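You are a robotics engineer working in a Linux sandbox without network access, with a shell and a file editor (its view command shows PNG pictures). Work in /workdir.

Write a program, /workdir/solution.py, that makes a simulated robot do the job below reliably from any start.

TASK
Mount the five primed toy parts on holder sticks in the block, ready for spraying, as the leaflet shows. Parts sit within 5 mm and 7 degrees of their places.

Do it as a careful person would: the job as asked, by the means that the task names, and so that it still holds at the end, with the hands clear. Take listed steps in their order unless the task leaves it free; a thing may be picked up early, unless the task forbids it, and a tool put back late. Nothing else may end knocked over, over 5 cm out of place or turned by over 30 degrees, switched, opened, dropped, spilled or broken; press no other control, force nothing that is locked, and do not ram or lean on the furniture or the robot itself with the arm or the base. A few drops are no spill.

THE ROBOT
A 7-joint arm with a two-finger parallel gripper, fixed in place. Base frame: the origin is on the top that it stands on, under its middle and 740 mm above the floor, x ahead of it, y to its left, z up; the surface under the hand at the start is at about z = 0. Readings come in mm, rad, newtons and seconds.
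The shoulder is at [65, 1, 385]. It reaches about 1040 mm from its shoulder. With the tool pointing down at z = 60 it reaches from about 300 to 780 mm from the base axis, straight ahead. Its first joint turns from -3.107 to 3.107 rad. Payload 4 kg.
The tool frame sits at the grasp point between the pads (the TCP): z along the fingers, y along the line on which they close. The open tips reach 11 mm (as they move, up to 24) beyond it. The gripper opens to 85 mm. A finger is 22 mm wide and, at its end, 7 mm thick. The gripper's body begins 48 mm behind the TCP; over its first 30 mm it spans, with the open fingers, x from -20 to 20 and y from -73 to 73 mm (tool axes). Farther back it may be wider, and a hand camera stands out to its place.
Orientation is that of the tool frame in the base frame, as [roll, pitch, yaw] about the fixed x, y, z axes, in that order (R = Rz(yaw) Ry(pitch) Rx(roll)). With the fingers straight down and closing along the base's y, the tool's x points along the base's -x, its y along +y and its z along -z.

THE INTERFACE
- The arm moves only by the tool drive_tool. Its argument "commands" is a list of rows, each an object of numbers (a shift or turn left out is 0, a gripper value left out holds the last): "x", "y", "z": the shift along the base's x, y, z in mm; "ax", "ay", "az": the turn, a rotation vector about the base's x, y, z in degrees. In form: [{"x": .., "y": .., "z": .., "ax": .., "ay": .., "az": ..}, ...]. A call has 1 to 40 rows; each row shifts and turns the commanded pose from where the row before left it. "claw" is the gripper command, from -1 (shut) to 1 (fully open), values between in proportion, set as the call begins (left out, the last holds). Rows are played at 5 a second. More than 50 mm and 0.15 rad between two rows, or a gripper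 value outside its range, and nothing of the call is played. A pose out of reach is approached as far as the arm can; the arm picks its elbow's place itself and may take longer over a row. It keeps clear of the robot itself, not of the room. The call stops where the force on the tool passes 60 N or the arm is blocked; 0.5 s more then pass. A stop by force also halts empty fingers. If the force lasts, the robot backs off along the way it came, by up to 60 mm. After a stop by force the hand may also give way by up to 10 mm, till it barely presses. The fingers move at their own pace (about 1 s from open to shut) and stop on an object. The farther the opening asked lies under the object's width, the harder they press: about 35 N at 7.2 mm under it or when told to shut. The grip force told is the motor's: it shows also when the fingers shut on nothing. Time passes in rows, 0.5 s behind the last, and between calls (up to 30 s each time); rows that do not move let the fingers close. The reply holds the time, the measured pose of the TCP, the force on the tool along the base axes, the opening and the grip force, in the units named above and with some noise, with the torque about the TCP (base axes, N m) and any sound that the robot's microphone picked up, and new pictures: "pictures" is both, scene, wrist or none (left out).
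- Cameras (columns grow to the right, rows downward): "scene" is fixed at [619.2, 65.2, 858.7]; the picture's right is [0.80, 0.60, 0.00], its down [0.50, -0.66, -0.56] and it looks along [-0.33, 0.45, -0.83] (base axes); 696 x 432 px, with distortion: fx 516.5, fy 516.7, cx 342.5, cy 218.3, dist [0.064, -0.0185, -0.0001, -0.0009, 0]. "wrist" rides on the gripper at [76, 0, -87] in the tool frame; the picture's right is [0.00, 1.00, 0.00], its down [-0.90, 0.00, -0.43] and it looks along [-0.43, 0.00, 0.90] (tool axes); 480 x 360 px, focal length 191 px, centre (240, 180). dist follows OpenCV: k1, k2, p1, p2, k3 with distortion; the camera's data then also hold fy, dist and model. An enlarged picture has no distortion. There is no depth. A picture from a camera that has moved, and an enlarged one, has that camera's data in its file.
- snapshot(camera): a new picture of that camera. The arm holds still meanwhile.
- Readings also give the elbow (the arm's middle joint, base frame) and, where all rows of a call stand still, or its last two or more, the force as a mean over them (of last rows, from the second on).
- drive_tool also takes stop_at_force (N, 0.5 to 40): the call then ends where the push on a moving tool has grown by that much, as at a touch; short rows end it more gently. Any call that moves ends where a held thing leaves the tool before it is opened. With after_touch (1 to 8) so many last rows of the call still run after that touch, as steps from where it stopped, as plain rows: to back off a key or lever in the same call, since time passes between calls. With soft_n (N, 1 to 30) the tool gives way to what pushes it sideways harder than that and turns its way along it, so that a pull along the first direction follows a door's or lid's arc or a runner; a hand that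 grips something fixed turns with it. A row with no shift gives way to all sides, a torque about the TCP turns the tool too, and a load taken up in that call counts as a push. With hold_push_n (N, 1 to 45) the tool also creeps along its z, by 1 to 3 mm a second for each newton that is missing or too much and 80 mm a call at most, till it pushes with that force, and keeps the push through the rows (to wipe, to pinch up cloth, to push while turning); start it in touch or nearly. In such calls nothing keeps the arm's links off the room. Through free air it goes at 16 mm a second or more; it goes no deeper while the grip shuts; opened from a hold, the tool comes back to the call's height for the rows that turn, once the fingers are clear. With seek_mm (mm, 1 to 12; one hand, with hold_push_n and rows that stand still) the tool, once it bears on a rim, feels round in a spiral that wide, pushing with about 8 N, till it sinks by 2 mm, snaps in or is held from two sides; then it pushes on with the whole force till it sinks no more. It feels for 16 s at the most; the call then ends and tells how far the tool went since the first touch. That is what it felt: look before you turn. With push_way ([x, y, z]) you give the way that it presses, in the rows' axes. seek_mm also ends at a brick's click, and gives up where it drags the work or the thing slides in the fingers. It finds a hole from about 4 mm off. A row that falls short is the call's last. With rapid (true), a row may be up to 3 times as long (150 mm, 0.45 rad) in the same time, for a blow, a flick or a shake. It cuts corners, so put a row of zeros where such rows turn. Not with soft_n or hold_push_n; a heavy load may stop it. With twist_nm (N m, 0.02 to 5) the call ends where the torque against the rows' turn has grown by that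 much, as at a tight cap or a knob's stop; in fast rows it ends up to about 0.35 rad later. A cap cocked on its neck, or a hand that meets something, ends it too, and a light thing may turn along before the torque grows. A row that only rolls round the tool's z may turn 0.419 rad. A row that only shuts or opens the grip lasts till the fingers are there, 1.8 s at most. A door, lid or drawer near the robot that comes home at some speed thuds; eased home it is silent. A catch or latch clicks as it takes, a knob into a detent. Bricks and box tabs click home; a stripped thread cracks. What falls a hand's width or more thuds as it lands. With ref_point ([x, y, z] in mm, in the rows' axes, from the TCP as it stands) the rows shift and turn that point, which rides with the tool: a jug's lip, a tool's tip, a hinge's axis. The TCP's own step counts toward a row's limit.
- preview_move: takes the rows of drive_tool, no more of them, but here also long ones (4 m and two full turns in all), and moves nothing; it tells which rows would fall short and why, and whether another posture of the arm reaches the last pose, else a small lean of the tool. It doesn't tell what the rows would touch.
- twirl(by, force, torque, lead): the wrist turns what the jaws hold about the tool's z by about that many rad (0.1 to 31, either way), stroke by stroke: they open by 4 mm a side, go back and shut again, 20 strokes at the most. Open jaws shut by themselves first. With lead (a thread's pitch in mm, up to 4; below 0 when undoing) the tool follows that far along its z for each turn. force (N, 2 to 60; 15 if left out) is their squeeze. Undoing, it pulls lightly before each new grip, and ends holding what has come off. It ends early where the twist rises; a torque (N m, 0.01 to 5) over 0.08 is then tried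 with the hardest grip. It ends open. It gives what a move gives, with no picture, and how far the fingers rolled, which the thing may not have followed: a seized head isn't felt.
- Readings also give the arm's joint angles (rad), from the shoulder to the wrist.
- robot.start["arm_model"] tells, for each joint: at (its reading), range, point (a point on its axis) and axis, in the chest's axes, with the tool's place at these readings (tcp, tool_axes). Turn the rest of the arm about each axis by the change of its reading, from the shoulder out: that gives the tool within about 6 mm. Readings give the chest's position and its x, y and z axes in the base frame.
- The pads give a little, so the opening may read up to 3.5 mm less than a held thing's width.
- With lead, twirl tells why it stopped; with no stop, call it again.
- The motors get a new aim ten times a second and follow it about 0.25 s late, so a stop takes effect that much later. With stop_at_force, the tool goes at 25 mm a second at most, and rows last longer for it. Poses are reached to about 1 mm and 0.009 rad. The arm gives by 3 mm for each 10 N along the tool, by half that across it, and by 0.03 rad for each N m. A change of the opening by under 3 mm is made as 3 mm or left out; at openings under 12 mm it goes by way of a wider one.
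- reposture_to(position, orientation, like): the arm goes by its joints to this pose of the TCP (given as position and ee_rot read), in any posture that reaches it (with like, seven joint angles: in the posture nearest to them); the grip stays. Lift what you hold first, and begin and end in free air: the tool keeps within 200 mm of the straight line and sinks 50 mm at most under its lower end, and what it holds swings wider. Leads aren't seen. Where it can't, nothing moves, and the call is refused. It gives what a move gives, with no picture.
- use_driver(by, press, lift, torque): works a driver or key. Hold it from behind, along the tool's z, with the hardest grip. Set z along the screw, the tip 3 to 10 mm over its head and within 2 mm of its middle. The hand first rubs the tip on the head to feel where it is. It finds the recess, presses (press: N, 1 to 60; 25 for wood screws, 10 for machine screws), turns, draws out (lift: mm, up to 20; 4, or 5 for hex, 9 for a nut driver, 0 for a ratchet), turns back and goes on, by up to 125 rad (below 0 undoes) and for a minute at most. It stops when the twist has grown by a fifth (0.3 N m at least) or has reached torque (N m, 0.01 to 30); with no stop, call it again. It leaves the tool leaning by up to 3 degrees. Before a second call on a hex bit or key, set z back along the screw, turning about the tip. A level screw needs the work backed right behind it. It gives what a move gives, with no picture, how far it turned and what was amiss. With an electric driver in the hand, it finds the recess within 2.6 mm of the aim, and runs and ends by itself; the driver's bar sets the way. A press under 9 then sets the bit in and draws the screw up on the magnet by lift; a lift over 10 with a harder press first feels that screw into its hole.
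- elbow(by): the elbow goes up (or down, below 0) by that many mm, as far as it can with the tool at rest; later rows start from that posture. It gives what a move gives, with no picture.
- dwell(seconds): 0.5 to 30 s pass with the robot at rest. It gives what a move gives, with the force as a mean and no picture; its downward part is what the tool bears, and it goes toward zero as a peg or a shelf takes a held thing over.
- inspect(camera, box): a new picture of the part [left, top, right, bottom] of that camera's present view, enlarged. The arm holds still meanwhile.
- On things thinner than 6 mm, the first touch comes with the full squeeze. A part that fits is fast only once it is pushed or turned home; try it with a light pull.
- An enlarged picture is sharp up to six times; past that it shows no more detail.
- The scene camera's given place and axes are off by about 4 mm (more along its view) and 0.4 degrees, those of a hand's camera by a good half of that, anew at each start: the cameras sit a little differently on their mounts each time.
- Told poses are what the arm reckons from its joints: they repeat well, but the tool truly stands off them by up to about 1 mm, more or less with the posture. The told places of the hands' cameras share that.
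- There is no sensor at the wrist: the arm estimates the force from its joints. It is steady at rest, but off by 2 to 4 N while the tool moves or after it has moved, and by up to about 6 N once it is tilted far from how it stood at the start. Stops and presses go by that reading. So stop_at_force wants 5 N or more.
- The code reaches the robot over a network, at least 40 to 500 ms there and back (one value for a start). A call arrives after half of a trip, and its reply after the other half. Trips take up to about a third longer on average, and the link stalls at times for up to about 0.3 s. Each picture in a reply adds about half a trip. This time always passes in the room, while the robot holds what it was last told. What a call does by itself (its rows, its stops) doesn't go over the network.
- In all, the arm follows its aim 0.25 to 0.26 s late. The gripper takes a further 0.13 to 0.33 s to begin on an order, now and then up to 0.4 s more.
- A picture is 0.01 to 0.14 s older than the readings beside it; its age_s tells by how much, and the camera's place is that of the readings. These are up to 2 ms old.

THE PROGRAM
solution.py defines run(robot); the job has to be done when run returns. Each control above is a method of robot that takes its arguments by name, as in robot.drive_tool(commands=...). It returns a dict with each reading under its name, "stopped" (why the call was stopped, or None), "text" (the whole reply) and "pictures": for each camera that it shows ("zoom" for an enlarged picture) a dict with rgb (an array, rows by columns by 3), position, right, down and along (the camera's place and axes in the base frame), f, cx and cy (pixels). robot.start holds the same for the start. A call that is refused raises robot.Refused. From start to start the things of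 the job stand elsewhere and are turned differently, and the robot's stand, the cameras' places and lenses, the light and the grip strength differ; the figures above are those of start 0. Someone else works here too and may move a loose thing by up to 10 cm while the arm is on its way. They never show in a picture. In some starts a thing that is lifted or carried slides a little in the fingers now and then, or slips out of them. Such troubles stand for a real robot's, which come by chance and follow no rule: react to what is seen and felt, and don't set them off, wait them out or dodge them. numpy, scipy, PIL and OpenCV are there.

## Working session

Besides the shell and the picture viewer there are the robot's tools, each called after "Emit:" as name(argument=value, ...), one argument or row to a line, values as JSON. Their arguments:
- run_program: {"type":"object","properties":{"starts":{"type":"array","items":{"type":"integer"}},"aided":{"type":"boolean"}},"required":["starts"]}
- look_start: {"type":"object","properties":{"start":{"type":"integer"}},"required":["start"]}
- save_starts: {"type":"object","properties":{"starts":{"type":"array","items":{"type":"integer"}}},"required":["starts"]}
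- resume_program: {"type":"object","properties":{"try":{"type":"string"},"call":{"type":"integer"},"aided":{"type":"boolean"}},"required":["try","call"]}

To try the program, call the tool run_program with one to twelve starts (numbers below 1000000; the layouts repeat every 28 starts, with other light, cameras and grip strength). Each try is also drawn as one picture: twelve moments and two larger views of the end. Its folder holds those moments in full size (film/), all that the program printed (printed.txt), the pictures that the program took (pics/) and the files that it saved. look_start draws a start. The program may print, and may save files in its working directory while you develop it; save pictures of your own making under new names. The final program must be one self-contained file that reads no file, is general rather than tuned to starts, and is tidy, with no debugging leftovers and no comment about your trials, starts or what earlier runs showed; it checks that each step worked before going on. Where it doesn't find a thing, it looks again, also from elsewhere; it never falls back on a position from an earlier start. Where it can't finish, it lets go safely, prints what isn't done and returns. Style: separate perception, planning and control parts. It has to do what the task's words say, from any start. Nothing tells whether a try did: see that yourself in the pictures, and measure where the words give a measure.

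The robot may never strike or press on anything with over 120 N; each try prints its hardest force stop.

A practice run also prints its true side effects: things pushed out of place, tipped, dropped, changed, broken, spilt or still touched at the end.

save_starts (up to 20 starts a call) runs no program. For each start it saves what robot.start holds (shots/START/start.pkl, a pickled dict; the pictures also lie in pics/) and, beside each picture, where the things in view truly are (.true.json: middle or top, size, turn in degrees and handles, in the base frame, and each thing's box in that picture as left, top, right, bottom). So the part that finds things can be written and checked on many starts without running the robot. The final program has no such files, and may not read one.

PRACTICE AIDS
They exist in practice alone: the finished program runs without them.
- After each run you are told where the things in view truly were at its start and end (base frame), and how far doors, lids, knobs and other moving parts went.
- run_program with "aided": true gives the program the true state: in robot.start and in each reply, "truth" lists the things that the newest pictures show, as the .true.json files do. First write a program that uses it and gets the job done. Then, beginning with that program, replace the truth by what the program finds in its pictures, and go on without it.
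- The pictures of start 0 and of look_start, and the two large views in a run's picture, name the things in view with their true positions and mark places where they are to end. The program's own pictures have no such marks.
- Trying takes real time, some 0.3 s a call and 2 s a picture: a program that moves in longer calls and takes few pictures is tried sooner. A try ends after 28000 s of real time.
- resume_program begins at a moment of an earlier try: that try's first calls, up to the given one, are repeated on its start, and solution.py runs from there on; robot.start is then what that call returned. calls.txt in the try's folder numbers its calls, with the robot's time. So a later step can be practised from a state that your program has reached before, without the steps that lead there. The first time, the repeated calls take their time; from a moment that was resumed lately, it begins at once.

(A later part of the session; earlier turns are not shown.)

```bash
cd /workdir && sed -n 1,330p src/2_perception.py
```

```text
# ======================================================================================================================
# Perception
# ======================================================================================================================

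@dataclass(eq=False)
class Camera:
    name: str
    pose: np.ndarray = field(default_factory=lambda: np.eye(4))  # its true pose in the frame of the told one


class Lens:
    """A camera's projection at one moment, and the solids that may hide things from it."""

    def __init__(self, picture, camera, blinds=()):
        self.camera, self.blinds, self.range_map = camera, list(blinds), None
        self.told = pose_of(picture["position"], np.array([picture[k] for k in ("right", "down", "along")]).T)
        self.focal = np.array([picture["f"], picture.get("fy", picture["f"])])
        self.centre = np.array([picture["cx"], picture["cy"]]) - 0.5
        self.bend = picture.get("dist", (0, 0))[:2]
        self.size = np.array(picture["rgb"].shape[1::-1])

    @property
    def pose(self):
        return self.told @ self.camera.pose

    @property
    def eye(self):
        return place_of(self.pose)

    def project(self, points):
        local = (points - self.eye) @ self.pose[:3, :3]
        flat = np.clip(local[..., :2] / np.maximum(local[..., 2:], 1), -2, 2)
        square = np.minimum(dot(flat, flat), 1)[..., None]
        return flat * (1 + square * (self.bend[0] + square * self.bend[1])) * self.focal + self.centre

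    def pixel_size(self, points):
        return np.maximum((points - self.eye) @ axis_of(self.pose), 1) / self.focal[0]

    def frames(self, pixels, margin=2):
        x, y = np.moveaxis(pixels, -1, 0)
        return (x > margin) & (y > margin) & (x < self.size[0] - 1 - margin) & (y < self.size[1] - 1 - margin)

    def add_blinds(self, boxes):
        self.blinds, self.range_map = self.blinds + boxes, None

    def free_range(self, rays):
        return np.min([np.full(rays.shape[:-1], 1e4)] + [blind.entry(self.eye, rays) for blind in self.blinds], 0)

    def sees(self, points, balls=()):
        """Whether points are in the picture, and hidden neither by the blinds nor by the balls."""
        pixels, distance = self.project(points), np.sqrt(dot(points - self.eye, points - self.eye))
        if distance.size > 2000:
            if self.range_map is None:
                flat = (np.moveaxis(np.mgrid[2:self.size[0]:4, 2:self.size[1]:4], 0, -1) - self.centre) / self.focal
                self.range_map = self.free_range(unit(np.insert(flat, 2, 1, -1) @ self.pose[:3, :3].T))
            cells = np.clip(pixels.astype(int) // 4, 0, np.subtract(self.range_map.shape, 1))
            return self.frames(pixels) & (self.range_map[cells[..., 0], cells[..., 1]] > distance - 5)
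        rays = (points - self.eye) / distance[..., None]
        seen = self.frames(pixels) & (self.free_range(rays) > distance - 1)
        if len(balls):
            offsets = balls[:, :3] - self.eye
            along = rays @ offsets.T
            inside = balls[:, 3] ** 2 - dot(offsets, offsets) + along ** 2
            seen &= ~((inside > 0) & (along > 0) & (along - np.sqrt(abs(inside)) < distance[..., None])).any(-1)
        return seen


class View(Lens):
    """A picture, as brightness and two hues whose steps don't depend on the exposure."""
    OPPONENTS = np.array([[0.2, 0.3, 0.1], [1.5, -1.5, 0], [0.5, 0.5, -1]], np.float32).T

    def __init__(self, picture, camera, blinds=()):
        super().__init__(picture, camera, blinds)
        self.colour = np.log(picture["rgb"].astype(np.float32) + 25) @ self.OPPONENTS
        self.smooth = cv2.GaussianBlur(self.colour, (0, 0), 0.8)
        self.edge_maps = {}

    @staticmethod
    def sample(image, pixels):
        flat = pixels.reshape(-1, 2).astype(np.float32)
        rows = np.resize(flat, (len(flat) // 1024 + 1, 1024, 2))
        values = cv2.remap(image, rows, None, cv2.INTER_LINEAR, borderMode=cv2.BORDER_REPLICATE)
        return values.reshape(-1, image.shape[2])[:len(flat)].reshape(pixels.shape[:-1] + image.shape[2:])

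    def colour_at(self, points):
        return self.sample(self.smooth, self.project(points))

    def edge_map(self, blur):
        """The edges' directions as doubled angles, spread by about that many pixels; faint edges count less."""
        step = int(np.clip(np.round(2 * np.log2(blur)), 0, 8))
        if step not in self.edge_maps:
            blur = 2 ** (step / 2)
            smooth = cv2.GaussianBlur(self.colour, (0, 0), 0.7 + 0.2 * blur)
            gx, gy = (cv2.Sobel(smooth, -1, *order, scale=1 / 8) for order in ((1, 0), (0, 1)))
            tensor = np.dstack([dot(gx, gx) - dot(gy, gy), 2 * dot(gx, gy), dot(gx, gx) + dot(gy, gy)])
            tensor = cv2.GaussianBlur(tensor, (0, 0), blur)
            self.edge_maps[step] = tensor[..., :2] / (tensor[..., 2:] + 4e-4 / blur)
        return self.edge_maps[step]

    def agreement(self, points, tangents, slack):
        """From -1 to 1: whether the picture has an edge of that direction within some mm of each point."""
        pixels = self.project(points)
        x, y = np.moveaxis(unit(np.cross(points - self.eye, tangents) @ self.pose[:3, :2]), -1, 0)
        edges = self.sample(self.edge_map(slack / np.median(self.pixel_size(points.reshape(-1, 3)[::17]))), pixels)
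        return edges[..., 0] * (x * x - y * y) + edges[..., 1] * 2 * x * y

    def across(self, points, tangents):
        return unit(np.cross(points - self.eye, tangents))

    def edge_offsets(self, points, tangents, reach):
        """How far across its tangent the likeliest edge lies from each point, and how clear that edge is (0 to 1)."""
        pixel, normals = self.pixel_size(points)[:, None], self.across(points, tangents)
        reach = np.maximum(reach, 2.0 * pixel)
        steps = np.linspace(-1, 1, 2 * int(min(np.median(reach / pixel), 30) * 1.5) + 5) * (reach + pixel)
        lines = points[:, None] + normals[:, None] * steps[..., None]
        colours = np.mean([self.colour_at(lines + (tangents * pixel * side)[:, None]) for side in (-1.2, 0, 1.2)], 0)
        pitch = steps[:, 1:2] - steps[:, :1]
        slope = np.linalg.norm(np.gradient(colours, axis=1), axis=-1) * pixel / pitch
        before, here, after = slope[:, :-2], slope[:, 1:-1], slope[:, 2:]
        peaks = np.where((here >= before) & (here > after), here, 0)
        best = np.arange(len(points)), (np.sqrt(peaks) * np.exp(-(steps[:, 1:-1] / reach) ** 2)).argmax(1)
        between = 0.5 * (after - before)[best] / np.maximum((2 * here - before - after)[best], 1e-9)
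        clarity = peaks[best] ** 2 / (peaks[best] ** 2 + 6e-4)
        return steps[:, 1:-1][best] + np.clip(between, -1, 1) * pitch[:, 0], clarity


@lru_cache(maxsize=None)
def lathe_surface(kind):
    """A net of points and normals over a turned thing. Sharp corners get a fan of normals."""
    corners = np.vstack([[0, 0], kind.profile, [0, kind.length]])
    sides = np.diff(corners, axis=0)
    slopes = np.arctan2(-sides[:, 0], sides[:, 1])
    bends = np.r_[0, np.diff(slopes), 0]
    rounded = np.where(abs(bends) < np.radians(25), bends / 2, 0)
    rows = []
    for i, side in enumerate(sides):
        begin, end = slopes[i] - rounded[i], slopes[i] + rounded[i + 1]
        rows += [[*corners[i] + side * t, begin + (end - begin) * t]
                 for t in np.linspace(0, 1, int(np.linalg.norm(side) / 3) + 2)]
    radius, height, slope = np.array(rows).T[:, :, None, None]
    spokes = circle(1, 0, 24)[0]
    return radius * spokes + height * UP, np.cos(slope) * spokes + np.sin(slope) * UP


def lathe_outline(kind, eye):
    """Points and tangents of a turned thing's silhouette and marks, seen from a place in its frame."""
    points, normals = lathe_surface(kind)
    net = np.concatenate([points, normals, dot(normals, eye - points)[..., None]], -1)
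    found = []
    for a, b in ((net[:-1], net[1:]), (net, np.roll(net, 1, 1))):
        turning = a[..., 6] * b[..., 6] < 0
        a, b = a[turning], b[turning]
        found.append(a + (b - a) * a[:, 6:] / (a[:, 6:] - b[:, 6:]))
    found = np.vstack(found)
    edges = [(found[:, :3], unit(np.cross(found[:, 3:6], found[:, :3] - eye)))]
    edges += [circle(r, h * UP, 12) for r, h, way in kind.marks if way * unit(eye - h * UP)[2] > 0.25]
    points, tangents = map(np.vstack, zip(*edges))
    towards = points[:, None] + unit(eye - points)[:, None] * np.geomspace(1, kind.length, 24)[:, None]
    hidden = np.hypot(towards[..., 0], towards[..., 1]) < kind.radius_at(towards[..., 2]) - 0.4
    points, tangents = points[~hidden.any(1)], tangents[~hidden.any(1)]
    spaced = np.unique(np.round(unit(points - eye) * np.linalg.norm(eye) / 1.5), axis=0, return_index=True)[1]
    return points[spaced], tangents[spaced]


def slab_outline(kind, eye):
    """Points and tangents of a slab's edges and holes, seen from a place in its frame."""
    solid = kind.solid
    ends, eye = np.array([solid.low, solid.high]), carried(inverse(solid.frame), [eye])[0]
    facing = np.array([eye < ends[0], eye > ends[1]])
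    edges = [circle(HOLE_RADIUS, hole, 10) for hole in kind.holes]
    for (along, a, b), i, j in product(((0, 1, 2), (1, 0, 2), (2, 0, 1)), (0, 1), (0, 1)):
        if (b == 2 and j == 1) if kind.top_only else (facing[i, a] or facing[j, b]):
            count = int((ends[1, along] - ends[0, along]) ** 0.7 / 3) + 1
            points = np.zeros((count, 3))
            points[:, along] = np.linspace(*ends[:, along], 2 * count + 1)[1::2]
            points[:, a], points[:, b] = ends[i, a], ends[j, b]
            edges.append((points, np.tile(np.eye(3)[along], (count, 1))))
    points, tangents = map(np.vstack, zip(*edges))
    return carried(solid.frame, points), tangents @ solid.frame[:3, :3].T


def outline(kind, pose, lens):
    """Points and tangents of the edges that a thing in that pose shows to a camera."""
    trace = lathe_outline if isinstance(kind, Lathe) else slab_outline
    points, tangents = trace(kind, carried(inverse(pose), [lens.eye])[0])
    return carried(pose, points), tangents @ pose[:3, :3].T


def seen_outline(thing, lens, others=()):
    """The part of a thing's outline that isn't hidden, also by other things, and its share of the whole."""
    points, tangents = outline(thing.kind, thing.pose, lens)
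    seen = lens.sees(points, balls_of(t for t in others if t is not thing))
    return points[seen], tangents[seen], seen.mean()


def match_of(thing, views, others=(), slack=0.6):
    """How well the pictures bear out a thing's outline (up to 1), and how many whole views of it they add up to."""
    total = shown = 0.0
    for view in views:
        points, tangents, share = seen_outline(thing, view, others)
        if share:
            offset, _ = view.edge_offsets(points, tangents, 2 * slack)
            nearness = np.exp(-(offset / np.hypot(slack, 0.7 * view.pixel_size(points))) ** 2)
            total, shown = total + share * (view.agreement(points, tangents, slack) * nearness).mean(), shown + share
    return total / max(shown, 0.2), shown


def sweep(kind, poses, shifts, views, slack, keep=1):
    """The best matches among all the poses, each shifted in all the ways."""
    total, shown = np.zeros((2, len(poses), len(shifts)))
    for view, (i, pose) in product(views, enumerate(poses)):
        framed = np.flatnonzero(view.frames(view.project(Thing(kind, pose).middle + shifts), margin=-150))
        if len(framed):
            points, tangents = outline(kind, pose, view)
            points = points + shifts[framed, None]
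            seen = view.sees(points)
            total[i, framed] += (view.agreement(points, tangents, slack) * seen).mean(1)
            shown[i, framed] += seen.mean(1)
    scores = total / (shown + 0.5)
    best = np.unravel_index(np.argsort(-scores, axis=None)[:keep], scores.shape)
    return [Thing(kind, shifted(poses[i], shifts[j]), scores[i, j]) for i, j in zip(*best)]


def grid(reach, pitch, heights=(0,)):
    """Level shifts within a square."""
    x, y = (np.arange(-(r // pitch), r // pitch + 1) * pitch for r in np.broadcast_to(reach, 2))
    return np.array(list(product(x, y, heights)), float)


@dataclass
class Play:
    """How far a fit may plausibly shift (mm) and turn (degrees) a thing or a camera, along and about given axes."""
    shift: tuple
    rotation: tuple
    axes: np.ndarray = field(default_factory=lambda: np.eye(3))

    @property
    def basis(self):
        return np.kron(np.eye(2), self.axes) * np.r_[self.shift, np.radians(self.rotation)]


ON_THE_LEVEL = Play((15, 15, 0), (0, 0, 10))
LEANING = Play((15, 15, 1), (2, 2, 10))
FIXED = Play((0, 0, 0), (0, 0, 0))
LEAFLET_PLAY = Play((15, 15, 3), (1, 1, 10))
SCENE_CAMERA_PLAY = Play((4, 4, 10), (0.4, 0.4, 0.4))
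HAND_CAMERA_PLAY = Play((2.5, 2.5, 3.5), (0.3, 0.3, 0.3))


def fit(plays, views, reaches, others=()):
    """Moves things and cameras, each within its play, till the things' outlines lie on the pictures' edges. Light and
    blur make a stick look a trifle thicker or thinner in each view, so that isn't taken for its distance."""
    bodies = list(plays)
    things = [b for b in bodies if isinstance(b, Thing)]
    sightings = list(product(views, things))
    spent = np.zeros(6 * len(bodies) + len(sightings))
    for reach in reaches:
        slopes, offsets, weights = [], [], []
        for own_column, (view, thing) in zip(np.eye(len(sightings)), sightings):
            points, tangents, share = seen_outline(thing, view, others)
            if not share:
                continue
            normals, pixel = view.across(points, tangents), view.pixel_size(points)
            offset, clarity = view.edge_offsets(points, tangents, reach)
            slope = np.zeros((len(points), len(bodies), 6))
            twist = np.c_[normals, np.cross(points - thing.middle, normals)]
            slope[:, bodies.index(thing)] = twist @ plays[thing].basis
            if view.camera in plays:
                twist = np.c_[normals, np.cross(points - view.eye, normals)] @ np.kron(np.eye(2), view.pose[:3, :3])
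                slope[:, bodies.index(view.camera)] = -twist @ plays[view.camera].basis
            swell = np.outer(pixel, own_column) * (thing.kind in STICKS)
            noise = np.hypot(0.25 + 0.25 * reach, 0.5 * pixel)
            slopes.append(np.c_[slope.reshape(len(points), -1), swell] / noise[:, None])
            offsets.append(offset / noise)
            weights.append(clarity * min(1, 30 / len(points)))
        if not slopes:
            break
        slopes, offsets, weights = map(np.concatenate, (slopes, offsets, weights))
        step = np.zeros_like(spent)
        for width in (4, 2, 1.2, 0.8):
            weighted = slopes.T * (weights / (1 + ((offsets - slopes @ step) / width) ** 2) ** 2)
            step = np.linalg.solve(weighted @ slopes + np.eye(len(step)), weighted @ offsets - spent)
        step = step[:6 * len(bodies)]
        spent[:len(step)] += step
        for body, move in zip(bodies, step.reshape(-1, 6)):
            shift, rotation = np.split(plays[body].basis @ move, 2)
            if isinstance(body, Camera):
                body.pose = body.pose @ pose_of(shift, turn(rotation))
            else:
                body.pose = pose_of(body.middle + shift, turn(rotation)) @ shifted(body.pose, -body.middle)
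    for thing in things:
        thing.match, thing.shown = match_of(thing, views, others)


def best_fit(guesses, views, reaches, play=ON_THE_LEVEL, others=()):
    for guess in guesses:
        fit({guess: play}, views, reaches, others)
    return max(guesses, key=lambda thing: thing.match)


def all_round(pitch, span=360):
    return yawed(np.radians(np.arange(0, span, pitch)))


def spaced(things, gap):
    """The best matches that keep a gap between them."""
    kept = []
    for thing in sorted(things, key=lambda t: -t.match):
        if all(np.linalg.norm(thing.middle - other.middle) > gap for other in kept):
            kept.append(thing)
    return kept


def free_play(thing, shift, degrees):
    """The play of a turned thing that may shift and tilt in any way."""
    return Play((shift,) * 3, (degrees, degrees, 0), thing.pose[:3, :3])


def mark_match(kind, poses, views):
    """How clearly the circles on a turned thing's end faces show, summed over the views, for each of the poses."""
    total = np.zeros(len(poses))
    for view, (radius, height, way) in product(views, kind.marks):
        points, tangents = circle(radius, height * UP, 16)
        points, tangents = carried(poses, points), tangents @ np.swapaxes(poses[:, :3, :3], 1, 2)
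        facing = np.interp(way * dot(unit(view.eye - points.mean(1)), axis_of(poses)), (0.3, 0.9), (0, 1))
        total += facing * (view.agreement(points, tangents, 0.5) * view.sees(points)).mean(1)
    return total


def evidence_for(thing, views, others=()):
```

```bash
cd /workdir && grep -E "PRINT|push |find_held|mount|seated" runs/057_start235/log.txt | sed -n 1,80p | cut -c1-230; cat dev.py | head -120
```

```text
  221     find_held long @[437.6 162.6  89. ]t89.8m0.61s0.7 moved [ 0.3  1.4 -2.5] 0.2deg per view [[0.49, 0.32], [0.71, 0.34]] o017_find_held
  221 mount 2 
  234     find_held long @[388.3 457.9 157.6]t0.4m0.74s0.6 moved [ 1.1 -0.3  0.8] 0.3deg per view [[0.71, 0.33], [0.77, 0.31]] o018_find_held
  238     find_held long @[387.2 457.8 134.5]t0.3m0.73s0.6 moved [-0.3  0.5 -0.7] 0.0deg per view [[0.75, 0.34], [0.7, 0.28]] o020_find_held
  248   push True foot-seat [ 0.6 -0.5  2.7] F [-2.3, 2.8, 8.1]
  250     find_held long @[388.5 456.3 104.3]t0.1m0.75s0.3 moved [ 0.3 -0.8 -1.2] 0.0deg per view [[0.55, 0.16], [0.47, 0.12]] o022_find_held
  281     find_held long @[473.1 162.4  88.5]t89.6m0.66s0.7 moved [-0.6  1.3 -0.4] 0.4deg per view [[0.55, 0.33], [0.77, 0.34]] o026_find_held
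  281 mount 1 
  294     find_held long @[386.1 390.2 152.6]t2.9m0.74s0.8 moved [-0.2  2.3 -4.4] 3.0deg per view [[0.68, 0.38], [0.79, 0.41]] o027_find_held
  298     find_held long @[386.7 387.6 135. ]t0.2m0.69s0.8 moved [ 0.4 -0.1 -0.2] 0.4deg per view [[0.68, 0.36], [0.71, 0.4]] o029_find_held
  306   push True foot-seat [-0.2  0.5 -0. ] F [0.3, 0.2, 2.0]
  308     find_held long @[386.8 387.9 102.2]t0.5m0.71s0.4 moved [ 0.1 -0.1 -0.4] 0.4deg per view [[0.53, 0.17], [0.78, 0.23]] o031_find_held
  335     find_held long @[401.3 162.5  88.1]t90.0m0.58s0.7 moved [-0.1  0.4 -2. ] 0.3deg per view [[0.38, 0.33], [0.78, 0.32]] o034_find_held
  335 mount 0 
  352     find_held long @[384.9 316.2 156.7]t0.2m0.66s1.1 moved [-0.8 -2.6 -0.6] 0.5deg per view [[0.53, 0.34], [0.72, 0.76]] o035_find_held
  355     find_held long @[384.7 318.2 134. ]t0.2m0.68s1.1 moved [-0.  -0.1 -0.9] 0.1deg per view [[0.64, 0.34], [0.7, 0.76]] o037_find_held
  363   push True foot-seat [-0.4  0.   0.2] F [2.4, 0.3, 0.1]
  365     find_held long @[385.1 318.4 102.5]t0.2m0.70s0.7 moved [ 0.3  0.7 -0.4] 0.2deg per view [[0.49, 0.13], [0.69, 0.55]] o039_find_held
  423     find_held short@[465.9 199.7  88.7]t90.5m0.65s0.6 moved [-0.4 -0.2 -0.6] 0.4deg per view [[0.45, 0.23], [0.78, 0.33]] o042_find_held
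  423 mount 1 
  436     find_held short@[432.1 421.4 124.6]t0.8m0.64s0.5 moved [ 1.1 -0.7 -0.4] 0.7deg per view [[0.64, 0.25], [0.63, 0.22]] o043_find_held
  439     find_held short@[431.1 421.6  97.5]t0.3m0.57s0.5 moved [ 0.5 -0.5 -0.3] 0.4deg per view [[0.64, 0.24], [0.5, 0.24]] o045_find_held
  446   push True foot-seat [ 0.3 -0.2  1. ] F [1.4, 0.1, 4.8]
  448     find_held short@[431.1 422.   71.3]t0.9m0.47s0.3 moved [-0.2  0.2 -0.2] 0.9deg per view [[0.12, 0.07], [0.49, 0.24]] o047_find_held
  485     find_held short@[410.6 200.2  89.7]t90.3m0.64s0.6 moved [-0.2  0.9 -0.6] 0.9deg per view [[0.49, 0.23], [0.72, 0.38]] o050_find_held
  485 mount 0 
  497     find_held short@[431.1 351.8 123.8]t1.2m0.50s0.5 moved [ 1.5 -0.7 -1.2] 1.1deg per view [[0.46, 0.27], [0.55, 0.24]] o051_find_held
  501     find_held short@[430.1 351.9  96.6]t0.5m0.42s0.5 moved [0.2 0.5 0.6] 0.4deg per view [[0.33, 0.27], [0.51, 0.27]] o053_find_held
  509   push True foot-seat [ 0.3 -0.2  0.5] F [1.5, -1.0, 4.6]
  512     find_held short@[430.5 352.4  70.8]t0.4m0.37s0.4 moved [ 0.4  0.3 -0.4] 0.4deg per view [[0.01, 0.12], [0.52, 0.3]] o055_find_held
  520     find_held short@[430.9 352.3  97.4]t1.2m0.42s0.5 moved [ 0.2 -0.1 -0.1] 1.2deg per view [[0.33, 0.28], [0.52, 0.25]] o056_find_held
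  526   push False foot-seat [ 1.8 -0.9 18.7] F [-1.2, -1.8, 16.0]
  530     find_held short@[429.6 353.9  97.5]t0.6m0.41s0.6 moved [0.1 0.8 0.4] 0.5deg per view [[0.33, 0.3], [0.51, 0.27]] o058_find_held
  536   push False foot-seat [-1.1  1.9 18.7] F [-2.1, -2.0, 15.3]
  541     find_held short@[429.3 353.3  96.6]t0.6m0.38s0.6 moved [ 0.2  0.3 -0.2] 0.7deg per view [[0.3, 0.28], [0.46, 0.28]] o060_find_held
  546   push False foot-seat [ 2.7 -2.8 18.4] F [-0.6, 0.2, 2.5]
  549     find_held short@[429.6 353.   97.9]t0.5m0.39s0.6 moved [0.4 0.4 0.1] 0.6deg per view [[0.26, 0.34], [0.54, 0.27]] o062_find_held
  555   push False foot-seat [-1.7  3.8 18.6] F [-1.8, -1.4, 17.5]
  557 PRINT Trouble: the short stick doesn't go onto its seat
  597     find_held short@[549.  177.2 201.9]t78.6m0.59s1.1 moved [ 4.7 -1.9 -2.7] 4.5deg per view [[0.59, 0.24], [0.59, 0.83]] o077_find_held
  597 mount 0 
  617     find_held short@[430.5 353.1 134.2]t1.0m0.64s0.6 moved [ 1.2 -1.1  1.9] 1.1deg per view [[0.53, 0.24], [0.71, 0.4]] o078_find_held
  621     find_held short@[428.5 353.5  97.3]t0.7m0.49s0.8 moved [0.5 0.6 0.1] 0.6deg per view [[0.33, 0.29], [0.58, 0.48]] o080_find_held
  626   push False foot-seat [ 0.6 -0.1 14. ] F [-1.5, -1.9, 11.6]
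  631     find_held short@[428.9 353.8  96.8]t1.1m0.49s0.8 moved [ 0.4  0.4 -0.1] 0.8deg per view [[0.37, 0.32], [0.58, 0.44]] o082_find_held
  638   push True foot-seat [ 0.2 -0.4  0.4] F [0.8, 2.3, 0.5]
  641     find_held short@[429.1 353.3  74.3]t0.6m0.46s0.6 moved [-0.4  0.5  0.3] 0.7deg per view [[-0.01, 0.14], [0.59, 0.48]] o084_find_held
  649     find_held short@[429.5 353.5  97.4]t0.6m0.50s0.7 moved [-0.3  0.4  0.1] 0.7deg per view [[0.41, 0.29], [0.55, 0.44]] o085_find_held
  655   push False foot-seat [-1.   1.4 15. ] F [-2.8, 1.0, 3.3]
  659     find_held short@[429.5 354.   97.5]t0.9m0.49s0.8 moved [-0.2  0.5  0.3] 0.6deg per view [[0.37, 0.3], [0.56, 0.48]] o087_find_held
  665   push False foot-seat [ 2.9 -1.8 15.6] F [-1.0, -1.2, 14.9]
  670     find_held short@[429.5 353.4  97.9]t1.0m0.49s0.8 moved [-0.1  0.6 -0.2] 0.8deg per view [[0.36, 0.31], [0.58, 0.45]] o089_find_held
  677   push False foot-seat [-3.3  2.  15.2] F [-3.1, -2.0, 16.4]
  680 PRINT Trouble: the short stick doesn't go onto its seat
  722     find_held short@[346.  433.4 276. ]t69.5m0.64s1.0 moved [ 0.9  0.2 -1.4] 0.6deg per view [[0.4, 0.23], [0.71, 0.79]] o104_find_held
  722 mount 0 
  746     find_held short@[429.2 355.8 127.3]t0.8m0.62s0.7 moved [-0.8  1.1 -0.9] 0.9deg per view [[0.57, 0.27], [0.66, 0.44]] o105_find_held
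  750     find_held short@[428.7 354.1  96.9]t1.0m0.50s0.8 moved [0.4 0.5 0.1] 0.9deg per view [[0.4, 0.3], [0.57, 0.48]] o107_find_held
  756   push True foot-seat [-0.6  0.4  1. ] F [-2.7, 5.6, 3.9]
  758     find_held short@[428.1 353.7  75. ]t0.6m0.54s0.6 moved [-0.2  0.4  0.2] 0.7deg per view [[0.19, 0.1], [0.57, 0.55]] o109_find_held
  783     find_held body@[413.4 610.2  96.6]t0.2m0.54s0.6 moved [ 0.3  0.3 -0.1] 0.2deg per view [[0.56, 0.62], [0.01, 0.03]] o113_find_held
  783 mount 1 
  792     find_held body@[430.9 423.6 164.2]t0.1m0.46s0.6 moved [0.3 0.  0.1] 0.1deg per view [[0.49, 0.54], [0.02, 0.04]] o114_find_held
  798     find_held body@[430.5 423.  133.8]t0.2m0.46s0.6 moved [ 0.2 -0.  -0.2] 0.1deg per view [[0.47, 0.6], [0.03, 0.03]] o116_find_held
  804   push True foot-seat [0.5 0.4 0.4] F [-0.2, 1.2, 0.6]
  806     find_held body@[431.  423.8 109.5]t0.6m0.54s0.6 moved [ 0.1 -0.2 -0.2] 0.1deg per view [[0.54, 0.62], [0.05, 0.03]] o118_find_held
  828     find_held body@[468.  541.5  96.5]t0.5m0.52s0.7 moved [ 0.6 -0.  -0.2] 0.5deg per view [[0.52, 0.73], [0.0, 0.0]] o122_find_held
  828 mount 0 
  837     find_held body@[429.6 353.6 164. ]t0.3m0.54s0.7 moved [0.2 0.1 0.6] 0.2deg per view [[0.54, 0.71], [0.0, 0.0]] o123_find_held
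  842     find_held body@[428.7 352.8 132.9]t0.2m0.46s0.7 moved [ 0.  -0.4 -0.7] 0.2deg per view [[0.46, 0.72], [0.0, 0.0]] o125_find_held
  849   push True foot-seat [-0.4 -0.2 -0.3] F [1.1, 1.2, -1.3]
  851     find_held body@[429.3 353.  109.8]t0.4m0.50s0.7 moved [ 0.5 -0.1  0.5] 0.2deg per view [[0.5, 0.71], [0.0, 0.0]] o127_find_held
  876     find_held head@[449.6 581.5  95.2]t0.2m0.69s1.4 moved [ 0.2  0.8 -0.5] 0.3deg per view [[0.7, 0.82], [0.66, 0.54]] o131_find_held
  876 mount 2 
  883     find_held head@[386.5 459.9 200.4]t0.5m0.63s1.4 moved [ 0.7  0.5 -0.1] 0.4deg per view [[0.63, 0.81], [0.64, 0.64]] o132_find_held
  888     find_held head@[387.9 459.1 171.5]t0.4m0.68s1.5 moved [-0.1 -0.4  0. ] 0.5deg per view [[0.69, 0.82], [0.67, 0.63]] o134_find_held
  896   push True foot-seat [-0.4  0.5 -0.7] F [2.3, 0.4, -0.6]
  898     find_held head@[387.1 460.5 146.5]t0.4m0.65s1.5 moved [-0.3  0.6  0.2] 0.5deg per view [[0.68, 0.82], [0.61, 0.65]] o136_find_held
  921     find_held head@[482.2 604.4  95.4]t0.4m0.72s1.3 moved [ 0.2  0.1 -0.9] 0.3deg per view [[0.79, 0.82], [0.6, 0.44]] o140_find_held
  921 mount 1 
"""Development wrapper: logs what the job does and keeps every view with the fits made on it."""
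import sys,time,pickle,traceback; sys.path.insert(0,'/workdir')
import sol, viz
from viz import *
TROUBLES=6; RESUME=None; LOG=None; T0=time.time()
def log(*a):
    print(f'{time.time()-T0:5.0f}',*a,file=LOG,flush=True)
def fmt(x):
    if isinstance(x,Thing): return f'{x.kind.name[:5]}@{x.middle.round(1)}t{degrees_between(axis_of(x.pose),UP):.1f}m{x.match:.2f}s{x.shown:.1f}'
    return str(x)
STATE={'n':0,'depth':0,'job':None}
def save(tag,views,things,others=()):
    ims=[]
    for v in views[:6]:
        im=draw(v,things,balls=()); ims.append(cv2.resize(im,(int(im.shape[1]*360/im.shape[0]),360),interpolation=cv2.INTER_AREA))
    STATE['n']+=1; name=f'o{STATE["n"]:03d}_{tag}'; mont(ims,min(len(ims),3),name+'.jpg'); return name
def wrap_fn(name,views_at):
    f=getattr(sol,name)
    def g(*a,**k):
        r=f(*a,**k); vs=a[views_at]
        extra=''
        if name in('find_held','follow'): extra='moved '+str((r.middle-a[0].middle).round(1))+f' {degrees_between(axis_of(r.pose),axis_of(a[0].pose)):.1f}deg per view '+str(np.round([match_of(r,[v]) for v in vs],2).tolist())
        tag=save(name,vs,[r]); log('   ',name,fmt(r),extra,tag)
        if name in('find_block','find_leaflet'): pickle.dump(dict(views=[pack(v) for v in vs],board=a[1].pose),open(tag+'.pkl','wb'))
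        if name=='find_held': pickle.dump(dict(kind=a[0].kind.name,pose=a[0].pose,tool=a[1],views=[pack(v) for v in vs]),open(tag+'.pkl','wb'))
        return r
    setattr(sol,name,g)
for n,i in (('find_board',0),('find_block',0),('find_leaflet',0),('identify_part',1),('follow',1),('find_held',2)): wrap_fn(n,i)
_is=sol.identify_stick
def is_(cork,views,world,others):
    r=_is(cork,views,world,others); log('    stick',cork.round(0),fmt(r[0][0]),fmt(r[1][0]),f'bonus {r[0][1]:.2f}'); return r
sol.identify_stick=is_
_rf=Job.refind_slabs
def rf_(self,views):
    b0=self.world.board; _rf(self,views); STATE['n']+=1; STATE['views']=views
    log('  board',(self.world.board.middle-b0.middle).round(1),f'{self.world.board.match:.2f}',f'o{STATE["n"]:03d}_stock.pkl')
    pickle.dump(dict(views=[pack(v) for v in views],world=pack_world(self.world)),open(f'o{STATE["n"]:03d}_stock.pkl','wb'))
Job.refind_slabs=rf_
_fit=sol.fit
def fit_(plays,views,reaches,others=()):
    before={b:b.pose.copy() for b in plays}; _fit(plays,views,reaches,others)
    if len(plays)>1:
        th=[b for b in plays if isinstance(b,Thing)]
        log('    joint',' | '.join((fmt(b) if b in th else b.name)+' d'+str((place_of(b.pose)-place_of(before[b])).round(1))+f'{np.degrees(np.linalg.norm(pose_error(b.pose,before[b])[1])):.1f}' for b in plays),save('joint',views,th))
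sol.fit=fit_
_gone=sol.has_gone
def gone_(thing,views,others):
    r=_gone(thing,views,others); looks=[match_of(thing,[v],others,slack=1.5) for v in views]
    if r or (max(l[1] for l in looks)>.75 and max(l[0] for l in looks)<.35): log('    gone?',r,fmt(thing),np.round(looks,2).tolist(),save('gone',views,[thing]))
    return r
sol.has_gone=gone_
def wrap_m(cls,name,after=None):
    f=getattr(cls,name)
    def g(self,*a,**k):
        if not after: log(name,*[fmt(x) if isinstance(x,Thing) else getattr(x,'name',x if isinstance(x,(int,float)) else '') for x in a])
        r=f(self,*a,**k)
        if after: after(self,r,*a,**k)
        return r
    setattr(cls,name,g)
for n in ('survey','get_bearings','mount','set_down','wind_up','examine_held'): wrap_m(Job,n)
wrap_m(Job,'measure_held',lambda s,r,v:s.in_doubt and log('  DOUBT'))
FORCE_EXAMINE=False; SEEN_KINDS=set()
def force(s,r,g):
    kind=g.thing.kind
    if FORCE_EXAMINE and s.held and kind not in SEEN_KINDS: SEEN_KINDS.add(kind); s.in_doubt=True
wrap_m(Job,'fetch',force)
wrap_m(Job,'take_stock',lambda s,r,again:log('  stock',[fmt(t) for t in s.world.loose],[(k[0].name[:5],k[1]) for k in s.world.mounted],save('found',STATE['views'],s.world.things)))
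_fetch=Job.fetch
def fetch_(s,g):
    log('fetch',fmt(g.thing),'open',g.opening,'due',s.is_due,'held',place_of(g.held.pose).round(0),axis_of(g.held.pose).round(2)); return _fetch(s,g)
Job.fetch=fetch_
wrap_m(Job,'nudge',lambda s,r,p:log('NUDGE',place_of(p.stance.pose).round(0),axis_of(p.stance.pose).round(2),p.shift.round(0)))
wrap_m(Arm,'settle',lambda s,r,t:r or log('  UNSETTLED',pose_error(s.pose,t),s.force,s.angles))
wrap_m(Job,'travel',lambda s,r,st:log(f'  travel cost {st.cost:.1f} tilt {degrees_between(axis_of(st.pose),-UP):.0f}',s.arm.angles))
wrap_m(Job,'push_home',lambda s,r,mouth,seat:log('  push',r,'foot-seat',(place_of(s.carried_thing().pose)-seat).round(1),'F',STATE['last'].get('force')))
wrap_m(Job,'book',lambda s,r,t,hole:log('  book',t.kind.name,hole,(t.kind,hole) in s.world.mounted,(t.middle-s.world.seat(t.kind,hole)-UP*t.kind.waist).round(1),f'{degrees_between(axis_of(t.pose),UP):.1f}'))
DROPS={}; TRIP=[0]
def inject(name,where):
    f=getattr(Job,name)
    def g(self,*a,**k):
        d=DROPS.get(TRIP[0])
        if where=='pick': TRIP[0]+=1; r=f(self,*a,**k); d=DROPS.get(TRIP[0])
        if d and d[0]==where and self.held:
            del DROPS[TRIP[0]]; log('INJECT DROP',d); STATE['dropped']=self.held.kind
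            to=np.array(d[1],float)@(self.world.block.pose[:3,:3].T if where=='seat' else np.eye(3))
            self.arm.glide(shifted(self.arm.pose,to))
            if len(d)>2: self.arm.glide(turned_about(self.arm.pose,place_of(self.arm.pose),self.arm.pose[:3,1]*d[2]))
            if where=='push':
                self.arm.open_to(open_width(self.held.kind)); self.arm.opening=0; self.check_grip()
            self.arm.open_to(open_width(self.held.kind)); self.arm.open_to(0); self.check_grip()
        return r if where=='pick' else f(self,*a,**k)
    setattr(Job,name,g)
inject('fetch','pick'); inject('sight_seat','seat')
FORCE_PUSH=False
_cg=Planner.choose_grasp
def cg_(s,w,things,near,may_mount=True,tight=False):
    if FORCE_PUSH and STATE.get('dropped') and len(things)<=1 and things and things[0].kind is STATE['dropped']: return None
    if FORCE_PUSH and STATE.get('dropped') and not may_mount: return None
    return _cg(s,w,things,near,may_mount,tight)
Planner.choose_grasp=cg_
wrap_m(Job,'nudge',lambda s,r,p:STATE.pop('dropped',None))
_sab=sol.sticks_at_block
def sab_(kind,views,world,others):
    r=_sab(kind,views,world,others); log('    at_block',[fmt(t) for t in r[:3]],save('at_block',views,r[:3])); return r
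sol.sticks_at_block=sab_
class Spy:
    def __init__(s,r): s.r=r; s.start=r.start; s.Refused=r.Refused; s.n=0
    def __getattr__(s,name):
        f=getattr(s.r,name)
        def g(**k):
            s.n+=1
            try: r=f(**k)
            except s.r.Refused as e: log(f'   #{s.n} REFUSED',name,str(e)[:200]); raise
            if 'position' in r:
                STATE['last']=r
                keys=('time_s','position','ee_rot','force','ft_torque','opening','grasp_force','joint angles','elbow','chest','joints allow')
                extra=[l for l in r['text'].split('\n') if l and not l.startswith(keys)] if name!='snapshot' else []
                extra=[l for l in extra if not l.startswith(('mean force','stopped in','stops so far'))]
                if r['stopped'] or 'claw' in k or extra or max(map(abs,r['force']))>9: log(f'   #{s.n} {name} t{r["time_s"]:.0f}',r['position'],'open',r['opening'],'F',r['force'],(r['stopped'] or '')[:70],' '.join(l for l in extra if not l.startswith(('mean force','stopped in')))[:200])
            return r
```

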